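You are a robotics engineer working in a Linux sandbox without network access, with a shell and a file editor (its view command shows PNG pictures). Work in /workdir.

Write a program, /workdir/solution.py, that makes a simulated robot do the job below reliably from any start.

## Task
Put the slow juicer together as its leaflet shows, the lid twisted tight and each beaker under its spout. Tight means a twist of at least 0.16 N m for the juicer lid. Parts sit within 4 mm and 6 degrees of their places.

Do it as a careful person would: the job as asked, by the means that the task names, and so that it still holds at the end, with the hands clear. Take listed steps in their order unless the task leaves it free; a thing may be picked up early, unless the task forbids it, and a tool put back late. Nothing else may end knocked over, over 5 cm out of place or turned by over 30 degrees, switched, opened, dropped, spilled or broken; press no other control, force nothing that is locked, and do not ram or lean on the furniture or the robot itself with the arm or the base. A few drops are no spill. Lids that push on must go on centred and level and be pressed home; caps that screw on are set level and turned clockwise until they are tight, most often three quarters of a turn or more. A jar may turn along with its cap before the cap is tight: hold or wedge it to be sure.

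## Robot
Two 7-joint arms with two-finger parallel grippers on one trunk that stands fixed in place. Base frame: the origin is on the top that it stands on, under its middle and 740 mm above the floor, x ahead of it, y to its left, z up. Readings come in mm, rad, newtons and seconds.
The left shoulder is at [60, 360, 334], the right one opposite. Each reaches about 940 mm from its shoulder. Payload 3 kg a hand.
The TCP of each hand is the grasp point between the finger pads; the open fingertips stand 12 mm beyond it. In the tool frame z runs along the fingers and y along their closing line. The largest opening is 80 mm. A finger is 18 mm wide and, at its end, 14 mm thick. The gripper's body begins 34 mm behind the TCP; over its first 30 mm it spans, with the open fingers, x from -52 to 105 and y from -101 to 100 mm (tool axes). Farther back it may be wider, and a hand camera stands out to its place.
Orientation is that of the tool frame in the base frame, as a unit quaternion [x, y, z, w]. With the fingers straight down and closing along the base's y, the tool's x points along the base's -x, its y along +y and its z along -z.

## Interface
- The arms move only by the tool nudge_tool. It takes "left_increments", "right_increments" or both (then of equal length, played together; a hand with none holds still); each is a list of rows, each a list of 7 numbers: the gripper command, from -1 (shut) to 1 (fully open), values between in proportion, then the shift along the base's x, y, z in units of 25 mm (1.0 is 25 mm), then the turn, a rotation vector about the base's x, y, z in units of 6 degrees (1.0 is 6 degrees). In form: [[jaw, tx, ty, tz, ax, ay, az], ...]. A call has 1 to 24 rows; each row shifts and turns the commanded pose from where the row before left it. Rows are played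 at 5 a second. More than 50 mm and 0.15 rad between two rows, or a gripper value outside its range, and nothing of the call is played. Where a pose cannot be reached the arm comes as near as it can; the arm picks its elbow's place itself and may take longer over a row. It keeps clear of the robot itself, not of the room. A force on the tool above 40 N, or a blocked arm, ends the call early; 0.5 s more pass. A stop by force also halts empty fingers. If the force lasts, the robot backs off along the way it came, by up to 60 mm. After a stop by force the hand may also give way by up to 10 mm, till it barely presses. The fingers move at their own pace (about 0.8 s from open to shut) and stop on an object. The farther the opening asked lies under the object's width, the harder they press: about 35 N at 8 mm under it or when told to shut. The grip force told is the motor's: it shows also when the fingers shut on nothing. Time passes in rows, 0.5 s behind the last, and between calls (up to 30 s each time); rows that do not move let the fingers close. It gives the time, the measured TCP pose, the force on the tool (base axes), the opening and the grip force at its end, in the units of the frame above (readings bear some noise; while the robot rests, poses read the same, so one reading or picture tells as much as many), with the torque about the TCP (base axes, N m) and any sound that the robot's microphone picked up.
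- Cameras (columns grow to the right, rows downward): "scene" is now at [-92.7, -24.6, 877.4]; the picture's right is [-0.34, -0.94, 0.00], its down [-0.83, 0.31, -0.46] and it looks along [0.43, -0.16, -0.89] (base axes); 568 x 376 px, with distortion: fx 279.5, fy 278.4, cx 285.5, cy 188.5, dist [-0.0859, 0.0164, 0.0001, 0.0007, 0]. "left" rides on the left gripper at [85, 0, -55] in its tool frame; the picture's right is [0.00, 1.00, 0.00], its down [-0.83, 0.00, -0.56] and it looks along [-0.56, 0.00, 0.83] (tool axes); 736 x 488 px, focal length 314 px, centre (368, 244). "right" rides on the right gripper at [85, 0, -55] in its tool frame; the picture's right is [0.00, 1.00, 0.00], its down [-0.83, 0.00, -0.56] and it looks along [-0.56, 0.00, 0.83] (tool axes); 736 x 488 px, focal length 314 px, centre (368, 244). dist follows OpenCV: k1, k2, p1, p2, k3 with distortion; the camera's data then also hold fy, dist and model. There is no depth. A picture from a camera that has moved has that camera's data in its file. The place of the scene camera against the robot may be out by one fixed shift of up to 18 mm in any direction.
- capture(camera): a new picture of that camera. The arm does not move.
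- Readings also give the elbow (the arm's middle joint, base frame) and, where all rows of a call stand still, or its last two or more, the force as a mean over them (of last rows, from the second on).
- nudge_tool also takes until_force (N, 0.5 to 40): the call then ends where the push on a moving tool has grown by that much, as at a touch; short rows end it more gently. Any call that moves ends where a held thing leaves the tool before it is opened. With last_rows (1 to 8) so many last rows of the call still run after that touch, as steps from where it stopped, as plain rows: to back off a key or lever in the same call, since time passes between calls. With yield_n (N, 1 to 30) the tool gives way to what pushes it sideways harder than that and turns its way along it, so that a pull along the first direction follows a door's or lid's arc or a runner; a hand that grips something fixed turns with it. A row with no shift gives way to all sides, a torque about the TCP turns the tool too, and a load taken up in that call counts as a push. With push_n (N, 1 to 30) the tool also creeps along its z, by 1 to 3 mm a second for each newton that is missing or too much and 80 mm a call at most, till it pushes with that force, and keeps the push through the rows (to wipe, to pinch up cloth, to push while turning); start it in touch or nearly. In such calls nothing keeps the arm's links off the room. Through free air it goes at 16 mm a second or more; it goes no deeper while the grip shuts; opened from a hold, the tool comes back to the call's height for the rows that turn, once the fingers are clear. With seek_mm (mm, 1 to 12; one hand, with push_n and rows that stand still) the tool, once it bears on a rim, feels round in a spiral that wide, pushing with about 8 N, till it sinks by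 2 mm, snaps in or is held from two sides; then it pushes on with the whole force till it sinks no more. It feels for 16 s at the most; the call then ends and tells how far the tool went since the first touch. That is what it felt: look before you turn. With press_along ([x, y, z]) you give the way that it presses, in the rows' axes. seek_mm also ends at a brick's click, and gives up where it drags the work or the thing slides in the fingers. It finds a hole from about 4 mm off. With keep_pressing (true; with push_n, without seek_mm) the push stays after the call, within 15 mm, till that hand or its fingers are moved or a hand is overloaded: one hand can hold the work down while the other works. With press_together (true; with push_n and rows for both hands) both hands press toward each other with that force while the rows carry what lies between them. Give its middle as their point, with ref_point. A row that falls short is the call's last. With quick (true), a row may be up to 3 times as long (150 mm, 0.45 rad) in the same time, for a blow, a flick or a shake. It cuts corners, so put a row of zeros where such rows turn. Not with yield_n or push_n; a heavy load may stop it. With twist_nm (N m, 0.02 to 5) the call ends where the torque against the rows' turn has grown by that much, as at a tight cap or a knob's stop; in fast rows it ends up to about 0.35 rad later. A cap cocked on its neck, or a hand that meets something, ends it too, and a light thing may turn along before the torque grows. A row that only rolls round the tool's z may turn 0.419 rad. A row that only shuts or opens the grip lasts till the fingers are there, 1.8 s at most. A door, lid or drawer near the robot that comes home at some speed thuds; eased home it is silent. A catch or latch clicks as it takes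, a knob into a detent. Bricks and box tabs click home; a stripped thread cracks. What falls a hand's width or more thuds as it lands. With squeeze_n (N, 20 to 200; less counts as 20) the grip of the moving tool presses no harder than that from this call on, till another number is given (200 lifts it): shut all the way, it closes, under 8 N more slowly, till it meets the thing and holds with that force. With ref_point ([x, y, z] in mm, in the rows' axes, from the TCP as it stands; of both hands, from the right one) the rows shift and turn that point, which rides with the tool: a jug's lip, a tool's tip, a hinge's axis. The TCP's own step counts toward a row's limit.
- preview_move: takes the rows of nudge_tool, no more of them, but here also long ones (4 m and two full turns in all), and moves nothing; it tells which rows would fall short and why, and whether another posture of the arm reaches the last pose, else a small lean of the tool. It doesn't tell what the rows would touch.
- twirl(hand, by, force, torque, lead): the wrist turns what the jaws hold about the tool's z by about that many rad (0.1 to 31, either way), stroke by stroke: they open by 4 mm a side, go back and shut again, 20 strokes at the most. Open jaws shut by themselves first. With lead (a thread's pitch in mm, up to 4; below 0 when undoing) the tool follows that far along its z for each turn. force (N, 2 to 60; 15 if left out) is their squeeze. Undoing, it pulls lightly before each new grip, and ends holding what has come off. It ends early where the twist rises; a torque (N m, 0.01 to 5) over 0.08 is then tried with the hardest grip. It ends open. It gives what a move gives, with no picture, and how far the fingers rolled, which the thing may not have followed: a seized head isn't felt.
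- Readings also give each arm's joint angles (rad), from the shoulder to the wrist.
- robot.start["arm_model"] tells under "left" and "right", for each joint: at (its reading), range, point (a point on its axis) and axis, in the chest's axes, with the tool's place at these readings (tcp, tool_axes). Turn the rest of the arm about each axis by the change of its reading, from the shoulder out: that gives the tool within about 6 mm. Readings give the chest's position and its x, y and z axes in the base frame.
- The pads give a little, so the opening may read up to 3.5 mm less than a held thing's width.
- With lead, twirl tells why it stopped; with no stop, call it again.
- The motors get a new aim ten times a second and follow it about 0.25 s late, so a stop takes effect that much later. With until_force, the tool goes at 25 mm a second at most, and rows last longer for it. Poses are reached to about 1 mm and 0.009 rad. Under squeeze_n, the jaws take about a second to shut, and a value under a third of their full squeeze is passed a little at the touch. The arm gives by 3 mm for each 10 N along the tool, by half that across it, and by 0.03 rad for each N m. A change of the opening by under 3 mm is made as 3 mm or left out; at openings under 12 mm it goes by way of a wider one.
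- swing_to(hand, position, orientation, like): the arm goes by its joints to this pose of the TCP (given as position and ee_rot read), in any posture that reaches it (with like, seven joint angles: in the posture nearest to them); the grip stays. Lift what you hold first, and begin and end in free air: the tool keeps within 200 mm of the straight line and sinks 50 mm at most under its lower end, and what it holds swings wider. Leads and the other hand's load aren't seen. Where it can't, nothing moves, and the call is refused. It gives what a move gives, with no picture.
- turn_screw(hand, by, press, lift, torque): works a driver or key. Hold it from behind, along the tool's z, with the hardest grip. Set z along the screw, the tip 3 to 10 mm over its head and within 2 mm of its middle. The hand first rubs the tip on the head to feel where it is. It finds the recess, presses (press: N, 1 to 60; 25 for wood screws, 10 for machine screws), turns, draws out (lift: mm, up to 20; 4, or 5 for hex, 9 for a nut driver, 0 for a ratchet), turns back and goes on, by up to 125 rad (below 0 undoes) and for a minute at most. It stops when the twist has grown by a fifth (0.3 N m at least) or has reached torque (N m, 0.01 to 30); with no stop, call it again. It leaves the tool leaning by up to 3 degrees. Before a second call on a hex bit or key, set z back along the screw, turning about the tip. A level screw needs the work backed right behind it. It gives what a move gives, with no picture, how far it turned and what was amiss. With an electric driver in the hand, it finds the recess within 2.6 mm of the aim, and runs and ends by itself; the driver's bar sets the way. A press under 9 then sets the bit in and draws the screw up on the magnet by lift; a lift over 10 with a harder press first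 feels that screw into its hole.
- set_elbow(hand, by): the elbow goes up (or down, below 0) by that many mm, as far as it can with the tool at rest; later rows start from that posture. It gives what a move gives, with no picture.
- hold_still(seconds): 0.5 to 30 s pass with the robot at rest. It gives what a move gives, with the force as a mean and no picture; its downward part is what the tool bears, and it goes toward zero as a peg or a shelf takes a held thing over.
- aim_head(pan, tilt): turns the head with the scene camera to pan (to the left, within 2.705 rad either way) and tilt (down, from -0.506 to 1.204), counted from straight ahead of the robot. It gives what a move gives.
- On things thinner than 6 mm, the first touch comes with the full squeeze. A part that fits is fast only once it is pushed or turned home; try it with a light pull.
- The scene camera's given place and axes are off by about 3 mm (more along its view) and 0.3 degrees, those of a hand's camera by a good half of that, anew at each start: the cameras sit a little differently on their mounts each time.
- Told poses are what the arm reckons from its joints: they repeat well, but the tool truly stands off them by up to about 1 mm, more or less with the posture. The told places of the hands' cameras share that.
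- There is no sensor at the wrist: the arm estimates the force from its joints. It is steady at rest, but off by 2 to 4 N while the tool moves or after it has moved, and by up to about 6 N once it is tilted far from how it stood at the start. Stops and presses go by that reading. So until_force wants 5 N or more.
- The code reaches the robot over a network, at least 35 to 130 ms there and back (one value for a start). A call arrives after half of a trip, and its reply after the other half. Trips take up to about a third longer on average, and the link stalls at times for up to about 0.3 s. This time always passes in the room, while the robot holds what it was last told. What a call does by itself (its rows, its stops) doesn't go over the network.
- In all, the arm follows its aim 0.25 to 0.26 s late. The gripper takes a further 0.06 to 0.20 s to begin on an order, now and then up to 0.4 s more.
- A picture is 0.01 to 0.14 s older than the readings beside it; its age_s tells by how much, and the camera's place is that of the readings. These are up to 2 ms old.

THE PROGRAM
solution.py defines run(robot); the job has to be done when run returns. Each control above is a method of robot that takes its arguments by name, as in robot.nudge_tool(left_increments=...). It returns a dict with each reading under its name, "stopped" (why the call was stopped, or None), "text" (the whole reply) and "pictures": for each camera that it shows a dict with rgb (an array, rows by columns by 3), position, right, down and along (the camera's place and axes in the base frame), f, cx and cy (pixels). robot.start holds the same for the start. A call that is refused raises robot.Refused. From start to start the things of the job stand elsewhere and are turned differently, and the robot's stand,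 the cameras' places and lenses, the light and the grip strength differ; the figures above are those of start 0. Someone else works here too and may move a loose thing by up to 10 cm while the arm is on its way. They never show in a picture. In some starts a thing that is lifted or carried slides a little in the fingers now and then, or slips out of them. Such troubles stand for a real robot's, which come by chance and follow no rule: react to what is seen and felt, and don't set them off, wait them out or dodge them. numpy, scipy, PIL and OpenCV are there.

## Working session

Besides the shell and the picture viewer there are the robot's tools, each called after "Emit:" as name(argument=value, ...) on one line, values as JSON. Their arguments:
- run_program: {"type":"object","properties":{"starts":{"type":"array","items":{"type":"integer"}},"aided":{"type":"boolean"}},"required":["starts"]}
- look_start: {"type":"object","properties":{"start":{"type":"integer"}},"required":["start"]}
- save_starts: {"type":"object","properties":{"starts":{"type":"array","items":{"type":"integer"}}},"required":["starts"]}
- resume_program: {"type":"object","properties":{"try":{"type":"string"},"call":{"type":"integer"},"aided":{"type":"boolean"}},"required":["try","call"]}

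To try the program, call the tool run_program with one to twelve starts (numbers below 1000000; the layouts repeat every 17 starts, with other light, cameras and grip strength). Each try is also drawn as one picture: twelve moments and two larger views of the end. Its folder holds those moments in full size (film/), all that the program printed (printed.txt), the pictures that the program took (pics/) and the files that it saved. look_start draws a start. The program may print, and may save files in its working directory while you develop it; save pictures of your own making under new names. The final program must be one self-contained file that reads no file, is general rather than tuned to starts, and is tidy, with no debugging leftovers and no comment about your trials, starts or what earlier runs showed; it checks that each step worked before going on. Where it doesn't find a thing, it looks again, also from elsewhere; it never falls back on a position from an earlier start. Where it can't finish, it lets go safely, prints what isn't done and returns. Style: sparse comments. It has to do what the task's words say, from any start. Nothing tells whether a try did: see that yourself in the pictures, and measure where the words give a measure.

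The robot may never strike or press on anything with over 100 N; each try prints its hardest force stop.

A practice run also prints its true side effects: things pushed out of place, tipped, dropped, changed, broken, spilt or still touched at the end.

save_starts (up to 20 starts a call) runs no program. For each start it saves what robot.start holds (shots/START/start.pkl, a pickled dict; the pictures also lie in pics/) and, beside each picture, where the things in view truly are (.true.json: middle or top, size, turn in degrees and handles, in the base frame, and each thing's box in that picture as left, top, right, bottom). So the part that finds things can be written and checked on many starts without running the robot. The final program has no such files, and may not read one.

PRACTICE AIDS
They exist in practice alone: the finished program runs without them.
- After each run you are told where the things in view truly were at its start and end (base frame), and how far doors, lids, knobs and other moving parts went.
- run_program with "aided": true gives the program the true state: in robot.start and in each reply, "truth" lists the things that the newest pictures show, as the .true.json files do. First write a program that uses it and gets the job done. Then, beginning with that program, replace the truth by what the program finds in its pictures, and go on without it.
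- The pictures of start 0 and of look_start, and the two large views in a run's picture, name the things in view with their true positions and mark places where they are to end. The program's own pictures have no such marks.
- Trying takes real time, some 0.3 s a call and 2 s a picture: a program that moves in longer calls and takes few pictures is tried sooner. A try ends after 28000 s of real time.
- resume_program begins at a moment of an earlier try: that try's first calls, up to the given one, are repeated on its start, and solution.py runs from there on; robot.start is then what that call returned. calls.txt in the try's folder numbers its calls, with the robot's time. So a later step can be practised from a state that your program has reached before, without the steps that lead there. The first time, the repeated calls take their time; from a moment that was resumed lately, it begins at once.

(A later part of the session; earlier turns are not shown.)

View /tmp/s.png

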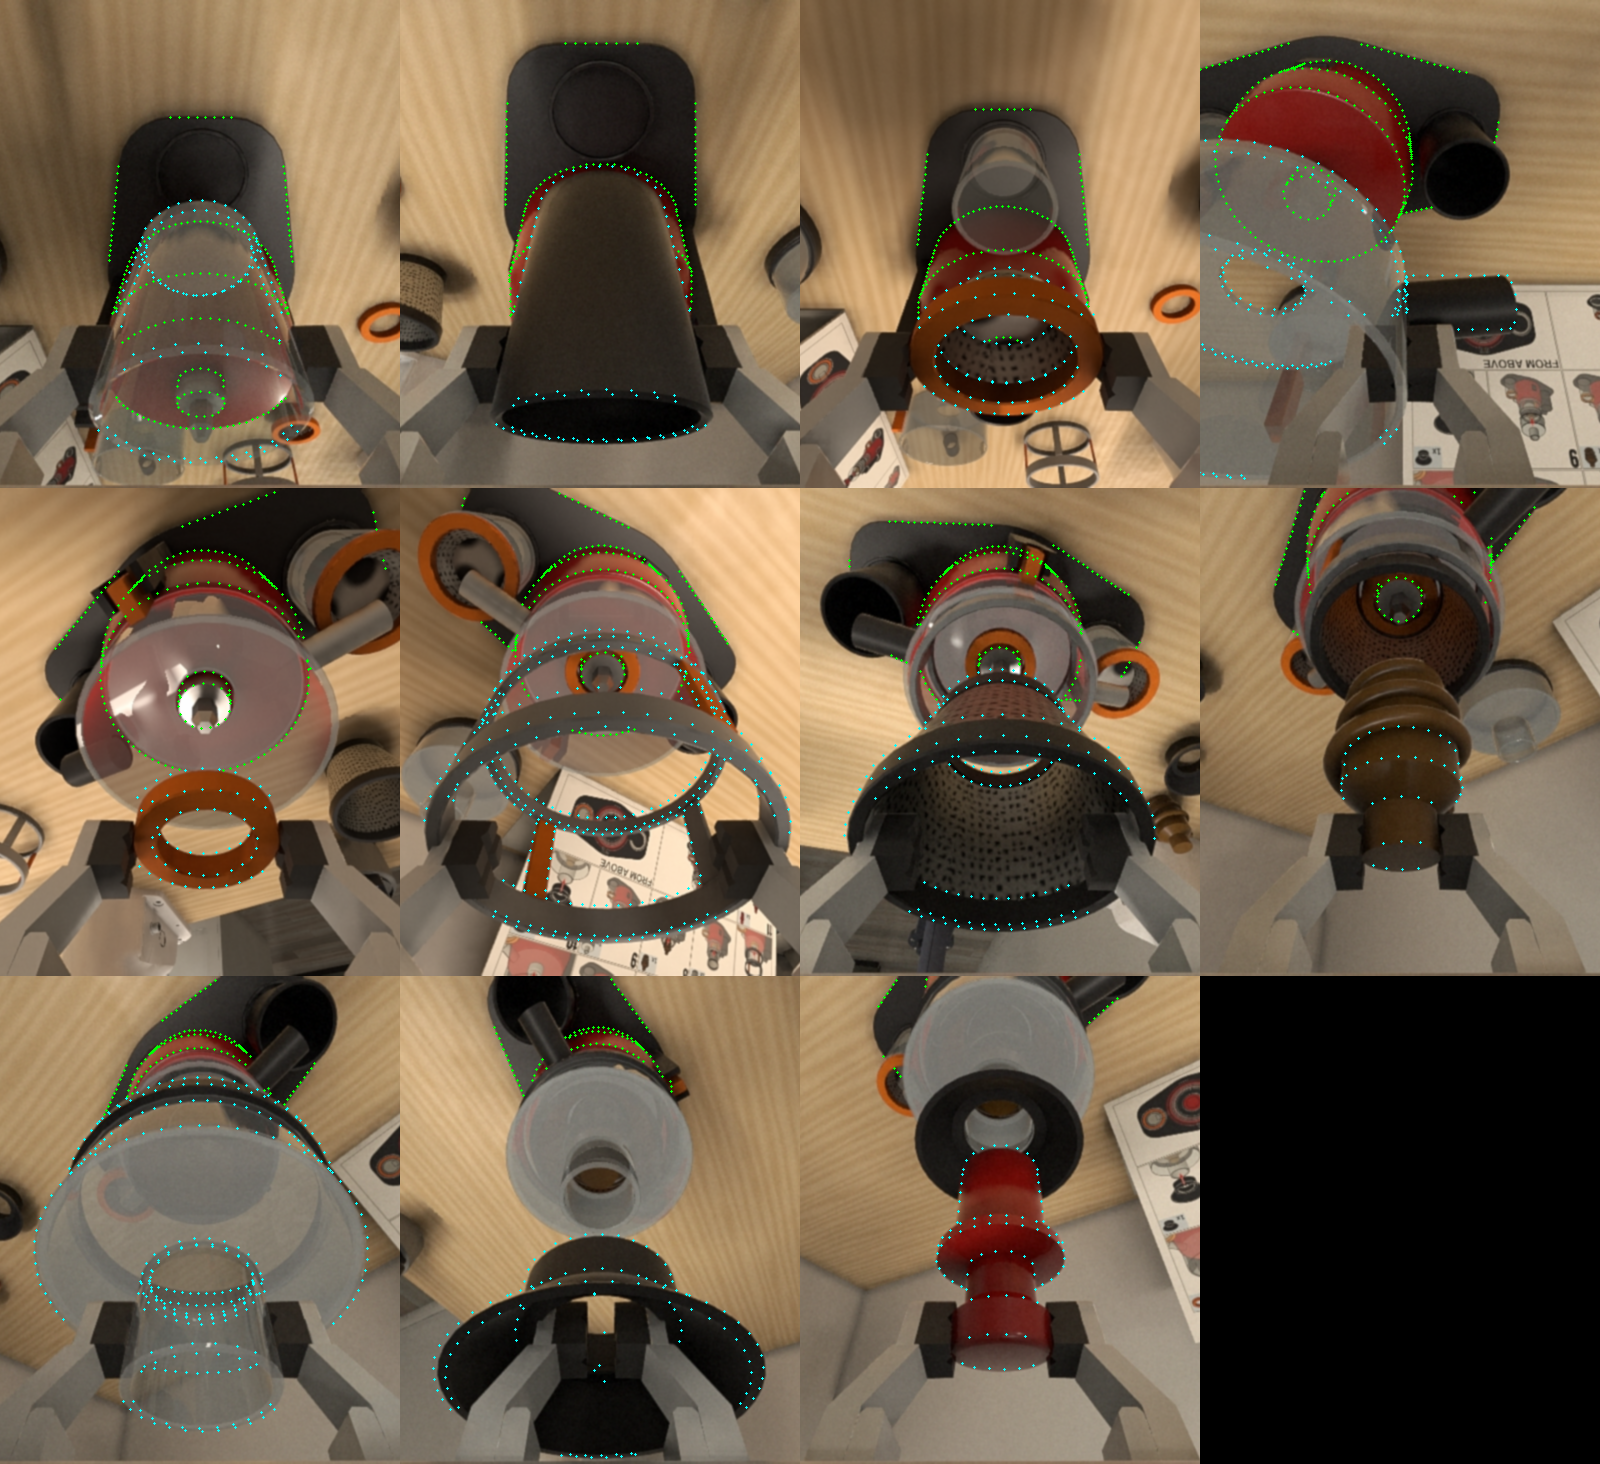

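```bash
cd /workdir && cat src/x_mech.py; cat runs/018_start9/debug.txt | cut -c1-200 | head -70; ls src
```

```text
NAMES={'juice beaker':'juice','pulp beaker':'pulp','foam strainer':'strainer','juicing bowl':'bowl','shaft seal':'seal','wiper cage':'cage','sieve cone':'sieve','auger':'auger','juicer lid':'lid','hopper':'hopper','pusher':'pusher','juicer base':'base','juicer leaflet':'leaflet'}
TRUE = {}
def snap(rig, c, name=None):
    r = rig.robot.capture(camera=c)
    for t in r.get('truth') or []:
        if t['name'] in NAMES: TRUE[NAMES[t['name']]] = t
    if name:
        p = dict(r['pictures'][c]); p['truth'] = r.get('truth'); p['hand'] = c; p['state'] = {k: v for k, v in rig.state.items() if k.startswith(c)}
        pickle.dump(p, open(name + '.pkl', 'wb'))

def sync(parts, n):
    t = TRUE[n]; p = parts[n]
    p.yaw = t['yaw'] * DEG
    p.position = np.array([*t['centre'][:2], t['centre'][2] - t['size'][2] / 2])
    if n == 'bowl': p.position = p.point((0, -7.7, 0))

def local(parts, n):
    t = TRUE[n]; b = parts['base']
    return (np.array(t['centre']) - b.position) @ rot(2, b.yaw), t['size'], round(wrap(t['yaw'] * DEG - b.yaw) / DEG, 1)

def camera_over(spot, yaw, tilt):
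    axes = tool_frame(yaw, tilt)
    return spot - axes @ [85, 0, -55], axes

def brief(rig, h):
    return '%s F%s T%s o%.1f g%.0f' % (rig.pose(h)[0], rig.read(h, 'force'), rig.read(h, 'torque'), rig.read(h, 'opening'), rig.read(h, 'grasp_force')), (rig.state.get('stopped') or '')[:20], [l for l in rig.state['text'].split('\n') if 'sound' in l or 'hear' in l]

COAX = ('base','bowl','seal','cage','sieve','auger','lid','hopper','pusher')
def fetch(rig, parts, n):
    p = parts[n]; base = parts['base']
    rig.room.posts = {k: v.standing_posts() for k, v in parts.items()}
    yaws = np.arange(24) * 15 * DEG
    A = approaches(rig, p, p.position, RISE, (n,), HANDS, np.array(p.tilts) * DEG, yaws, (1, -1) if p.grip == 'wall' else (0,), p.open_width())
    seat = base.point(p.seat); inner = p.seat[0] == 0
    skip = COAX if inner else (n, 'juice')
    rise = 90
    best = None
    for a in A[:25]:
        if p.grip == 'wall' and (a.side * a.axes[:, 1]) @ rot(2, p.yaw)[:, 1] > 0.7: continue
        ys = yaws if not p.period else a.yaw + base.yaw - p.yaw + np.arange(0, 2 * np.pi - 0.01, p.period)
        B = approaches(rig, p, seat, rise, skip, [a.hand], [a.tilt], ys, (a.side,), None if inner else p.open_width(10))
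        if B and (best is None or a.cost + B[0].cost < best[0]): best = a.cost + B[0].cost, a, B[0]
    _, a, b = best; h = a.hand
    debug('PLAN', n, h, a.yaw / DEG, a.tilt / DEG, a.side, a.cost, b.yaw / DEG, b.cost)
    rig.park(other_hand(h))
    rig.set_jaws(h, p.open_width())
    assert rig.travel(h, a.top)
    for k in range(3):
        snap(rig, h, f'{n}_hover'); old = p.position; sync(parts, n)
        tcp = a.tcp(p, p.position)
        rig.glide(h, tcp + RISE * UP * 0.6, a.axes)
        snap(rig, h); sync(parts, n)
        if norm(a.tcp(p, p.position) - tcp) > 3: debug('moved'); rig.shift(h, 40 * UP); continue
        rig.glide(h, tcp, step=5, until_force=6)
        snap(rig, h, f'{n}_around'); sync(parts, n)
        if norm(a.tcp(p, p.position) - tcp) > 3: debug('moved late'); rig.shift(h, 100 * UP); continue
        break
    debug('down', brief(rig, h))
    if p.grip == 'inside': rig.set_jaws(h, p.width + 9)
    elif n == 'seal': rig.set_jaws(h, 46)
    else: rig.set_jaws(h, 0, 25)
    debug('grip', brief(rig, h))
    rig.shift(h, RISE * UP, step=25)
    snap(rig, h, f'{n}_held')
    debug('held', brief(rig, h), TRUE[n]['centre'], TRUE[n]['size'], TRUE[n]['yaw'], 'was', p.position, p.yaw / DEG)
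    del rig.room.posts[n]
    rig.load[h] = carried_spheres(p, a.axes, p.position - tcp)
    assert rig.travel(h, b.top)
    rig.glide(h, b.tcp(p, seat) + rise * UP, b.axes)
    snap(rig, h, f'{n}_over'); sync(parts, n)
    off = p.position - rig.pose(h)[0]
    debug('over', local(parts, n), off - (seat - b.tcp(p, seat)))
    goal = seat - off
    rig.glide(h, goal + 60 * UP)
    return h, goal

def let_go(rig, parts, n, h, spare=None):
    p = parts[n]
    snap(rig, h, f'{n}_set'); debug('before release', local(parts, n), brief(rig, h))
    rig.set_jaws(h, p.open_width(spare))
    rig.load[h] = np.zeros((0, 4))
    rig.shift(h, 90 * UP, step=20)
    snap(rig, h, f'{n}_done'); debug('released', local(parts, n)); sync(parts, n)

def run(robot):
    rig = Rig(robot); parts = juicer_parts()
    for h in sorted(HANDS, key=lambda h: -rig.pose(h)[0][2]): rig.park(h)
    for t in robot.start['truth']:
        if t['name'] in NAMES: TRUE[NAMES[t['name']]] = t
    for c in ('scene', 'left', 'right'): snap(rig, c)
    for n in parts: sync(parts, n)
    lf = TRUE['leaflet']['centre']; rig.room.leaflets = [(lf[1] - 215, lf[1] + 215, lf[0] - 108)]; rig.room.side = -560
    for n in list(parts)[1:]:
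        h, goal = fetch(rig, parts, n)
        stop = rig.glide(h, goal - (8 if n in ('juice', 'pulp', 'strainer', 'bowl', 'seal') else 25) * UP, step=4, until_force=6)
        debug('contact', rig.pose(h)[0] - goal, brief(rig, h))
        let_go(rig, parts, n, h, 10)
PLAN juice left 345.0 0.0 0 0.45 90.0 2.17
down ('[452.8 451.5  62.1] F[ 0.4 -2.6  1.4] T[0.18 0.03 0.05] o80.1 g0', '', [])
grip ('[452.8 451.6  62.3] F[ 0.4 -2.6  1.4] T[0.19 0.04 0.05] o59.0 g26', '', [])
held ('[453.2 451.  161.7] F[-0.1 -2.1  0.6] T[ 0.13  0.   -0.16] o59.0 g26', '', []) [454.0, 451.0, 138.0] [60.0, 60.0, 76.0] -166.0 was [453. 451.   0.] -166.0
over (array([101.,   1., 135.]), [60.0, 60.0, 76.0], 29.0) [ 0.8  0.9 -0.1]
contact [-0.3 -0.4  0.3] ('[370.9 -88.3  69.4] F[ 0.4 -1.9  0.9] T[0.23 0.12 0.13] o59.0 g26', 'stopped in row 17 (l', [])
before release (array([102.,  -1.,  45.]), [60.0, 60.0, 76.0], 29.0) ('[370.9 -88.3  69.4] F[ 0.4 -1.9  0.9] T[0.23 0.12 0.13] o59.0 g26', 'stopped in row 17 (l', [])
released (array([102.,  -1.,  45.]), [60.0, 60.0, 76.0], 29.0)
PLAN pulp left 30.0 -15.0 0 2.43 270.0 1.89
down ('[298.3 499.6  65.5] F[-0.6 -1.9  2.6] T[0.23 0.13 0.  ] o79.8 g0', '', [])
grip ('[298.3 499.6  65.6] F[-0.7 -1.8  2.7] T[0.24 0.13 0.  ] o58.5 g26', '', [])
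held ('[297.4 500.3 166.2] F[ 1.2 -2.6 -0.5] T[0.32 0.2  0.09] o58.5 g26', '', []) [298.0, 500.0, 140.0] [60.0, 60.0, 80.0] 53.0 was [298. 500.   0.] 53.0
refused left [ 0.39 -0.29 -0.69  2.8   2.47 -0.39 -2.32] [ 0.1  -0.18  0.6   2.79  0.76  0.44 -1.56] [372. 117. 163.]
refused left [ 0.39 -0.29 -0.69  2.8   2.47 -0.39 -2.32] [ 0.24 -0.24 -0.04  2.79  1.62  0.03 -1.94] [468.36 359.72 208.82]
over (array([-102.,    0.,  137.]), [60.0, 60.0, 80.0], 23.0) [0. 0. 0.]
contact [ 0.4  0.  -0.3] ('[372.4 117.   72.7] F[-0.5 -0.4  3.1] T[0.02 0.21 0.14] o58.2 g26', 'stopped in row 17 (l', [])
before release (array([-102.,    0.,   47.]), [60.0, 60.0, 80.0], 23.0) ('[372.4 117.   72.7] F[-0.5 -0.4  3.1] T[0.02 0.21 0.14] o58.2 g26', 'stopped in row 17 (l', [])
released (array([-102.,    0.,   47.]), [60.0, 60.0, 80.0], 23.0)
PLAN strainer right 90.0 0.0 0 1.15 90.0 0.55
down ('[252.4 244.   28.3] F[ 1.3 -1.2  1.1] T[ 0.08 -0.07 -0.11] o80.1 g0', '', [])
grip ('[252.5 244.   28.1] F[ 1.4 -1.1  1.3] T[ 0.09 -0.07 -0.11] o59.0 g26', '', [])
held ('[252.4 243.2 128. ] F[-0.4  1.3  0.2] T[-0.08 -0.17 -0.03] o59.0 g27', '', []) [252.0, 244.0, 112.0] [60.0, 60.0, 24.0] -64.0 was [252. 244.   0.] -64.0
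over (array([102.,  -0., 169.]), [60.0, 60.0, 24.0], 26.0) [-0.3  0.1  0. ]
contact [0.5 0.6 0.2] ('[372.8 -86.5  95.2] F[0.4 0.8 1.3] T[ 0.    0.19 -0.1 ] o59.0 g26', 'stopped in row 17 (r', [])
before release (array([101.,   1.,  79.]), [60.0, 60.0, 24.0], 26.0) ('[372.8 -86.5  95.2] F[0.4 0.8 1.3] T[ 0.    0.19 -0.1 ] o59.0 g26', 'stopped in row 17 (r', [])
released (array([101.,  -0.,  79.]), [60.0, 60.0, 24.0], 26.0)
PLAN bowl left 0.0 0.0 1 0.49 0.0 0.49
down ('[449.3 336.6  40.7] F[ 1.4 -2.9  1.9] T[ 0.45  0.12 -0.17] o26.8 g0', '', [])
grip ('[449.2 336.5  40.8] F[ 1.4 -3.2  1.5] T[ 0.4   0.1  -0.24] o3.4 g26', '', [])
held ('[449.  337.2 141.6] F[ 0.2 -2.6 -0.8] T[ 0.32 -0.03  0.02] o3.4 g26', '', []) [457.0, 281.0, 125.0] [193.0, 132.0, 50.0] -90.0 was [449.3 280.    0. ] -90.0
over (array([ -1.,   8., 215.]), [193.0, 132.0, 50.0], 0.0) [0.4 1.2 0. ]
contact [-0.1 -0.3  0. ] ('[371.5  70.5 141. ] F[ 0.2 -1.3  3. ] T[0.02 0.14 0.12] o3.4 g27', 'stopped in row 17 (l', [])
before release (array([  0.,   8., 125.]), [193.0, 132.0, 50.0], 0.0) ('[371.5  70.5 141. ] F[ 0.2 -1.3  3. ] T[0.02 0.14 0.12] o3.4 g27', 'stopped in row 17 (l', [])
released (array([  0.,   8., 125.]), [193.0, 132.0, 50.0], 0.0)
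PLAN seal right 285.0 0.0 0 1.21 150.0 0.59
down ('[191.1  65.1  15.3] F[0.9 1.1 1.8] T[-0.12  0.   -0.1 ] o68.9 g0', '', [])
grip ('[191.1  65.1  15.5] F[1.  1.1 2.3] T[-0.11  0.   -0.1 ] o46.3 g1', '', [])
held ('[190.7  64.9 114.4] F[1.7 1.2 0.1] T[-0.2  -0.03 -0.18] o46.3 g1', '', []) [191.0, 65.0, 104.0] [50.0, 50.0, 9.0] 130.0 was [191.   65.    0.5] 130.0
over (array([ -1.,   0., 197.]), [50.0, 50.0, 9.0], 85.0) [-0.3  0.9 -0.9]
contact [ 0.3 -0.1  0.3] ('[372.6  14.  119.2] F[1.9 0.5 0.7] T[-0.05  0.11 -0.12] o49.1 g12', 'stopped in row 17 (r', [])
before release (array([  0.,   0., 109.]), [50.0, 50.0, 9.0], 84.0) ('[372.6  14.  119.2] F[1.9 0.5 0.7] T[-0.05  0.11 -0.12] o49.1 g12', 'stopped in row 17 (r', [])
released (array([  0.,   0., 109.]), [50.0, 50.0, 9.0], 84.0)
PLAN cage right 225.0 0.0 0 1.29 395.0 0.5
down ('[285.1 364.1  57.9] F[0.4 2.2 1.5] T[-0.11 -0.17  0.05] o48.1 g0', '', [])
grip ('[285.  364.1  57.9] F[0.4 2.1 1.6] T[-0.13 -0.19  0.03] o70.5 g0', '', [])
held ('[285.2 363.3 157.9] F[ 0.6 -0.5  0. ] T[ 0.11 -0.12 -0.06] o70.5 g0', '', []) [285.0, 363.0, 129.0] [105.0, 105.0, 58.0] -80.0 was [285. 364.   0.] -80.0
over (array([  0.,   0., 223.]), [105.0, 105.0, 58.0], -180.0) [-0.4  0.2  0.3]
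contact [-0.1  0.4  1. ] ('[372.3  15.2 162.2] F[0.5 0.8 2. ] T[-0.19 -0.21 -0.12] o70.7 g0', 'stopped in row 17 (r', [])
before release (array([ -1.,   0., 133.]), [105.0, 105.0, 58.0], -180.0) ('[372.3  15.2 162.2] F[0.5 0.8 2. ] T[-0.19 -0.21 -0.12] o70.7 g0', 'stopped in row 17 (r', [])
released (array([  1.,   3., 133.]), [105.0, 105.0, 58.0], -178.0)
PLAN sieve left 180.0 0.0 0 0.82 195.0 0.41
down ('[175.4 -59.9  68.7] F[-0.7  0.4  3.4] T[-0.04 -0.02  0.05] o29.4 g0', '', [])
grip ('[175.4 -59.9  68.7] F[-0.7  0.5  2.9] T[-0.05 -0.03  0.06] o53.6 g0', '', [])
held ('[174.9 -59.6 169. ] F[-0.3 -3.1 -0.2] T[0.32 0.09 0.12] o53.6 g0', '', []) [174.0, -60.0, 135.0] [91.0, 91.0, 70.0] -168.0 was [175. -60.   0.] -168.0
over (array([  0.,   0., 229.]), [91.0, 91.0, 70.0], -63.0) [0.1 0.  0.9]
contact [ 0.5 -0.2  0.9] ('[372.4  14.8 172.5] F[-0.2 -2.6  2.5] T[0.19 0.08 0.08] o53.3 g0', 'stopped in row 17 (l', [])
before release (array([  0.,   0., 139.]), [91.0, 91.0, 70.0], -63.0) ('[372.4  14.8 172.5] F[-0.2 -2.6  2.5] T[0.19 0.08 0.08] o53.3 g0', 'stopped in row 17 (l', [])
released (array([ -1.,  -1., 139.]), [91.0, 91.0, 70.0], -62.0)
PLAN auger left 225.0 -15.0 0 2.09 315.0 1.48
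down ('[ 182.3 -276.2   73.1] F[-0.6 -2.2  2.5] T[ 0.1  -0.19  0.04] o51.5 g0', '', [])
grip ('[ 182.7 -276.    73.3] F[-0.8 -2.8  3.2] T[ 0.21 -0.16 -0.04] o23.4 g26', '', [])
held ('[ 182.4 -276.1  173.5] F[-1.4 -2.1  1.6] T[ 0.23 -0.12 -0.07] o23.4 g26', '', []) [183.0, -276.0, 137.0] [55.0, 54.0, 74.0] 20.0 was [ 183. -276.    0.] 20.0
over (array([  0.,   0., 238.]), [55.0, 54.0, 74.0], -160.0) [-0.1  0.3 -0.5]
contact [ 0.5  0.  15.4] ('[372.6  14.7 200.9] F[-1.3 -1.2  2. ] T[ 0.18 -0.16  0.28] o23.4 g26', 'stopped in row 14 (l', [])
before release (array([  0.,   0., 165.]), [55.0, 54.0, 74.0], -160.0) ('[372.6  14.7 200.9] F[-1.3 -1.2  2. ] T[ 0.18 -0.16  0.28] o23.4 g26', 'stopped in row 14 (l', [])
released (array([  0.,   0., 165.]), [55.0, 54.0, 74.0], -160.0)
PLAN lid left 60.0 0.0 0 0.97 315.0 0.38
down ('[600.1 -23.   76.9] F[ 1.  -2.3  1. ] T[ 0.32  0.06 -0.04] o70.5 g0', '', [])
grip ('[600.1 -23.1  77. ] F[ 1.2 -2.3  1.3] T[0.29 0.03 0.  ] o42.6 g25', '', [])
held ('[600.1 -23.1 176.8] F[-1.3 -1.2  0.4] T[ 0.01 -0.18  0.09] o42.6 g26', '', []) [600.0, -24.0, 146.0] [124.0, 124.0, 92.0] 73.0 was [600. -23.   0.] 73.0
a_head.py
b_parts.py
c_kin.py
d_rig.py
dbg.py
e_plan.py
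f_see.py
g_find.py
x_lib.py
x_mech.py
x_survey.py
x_t.py
```

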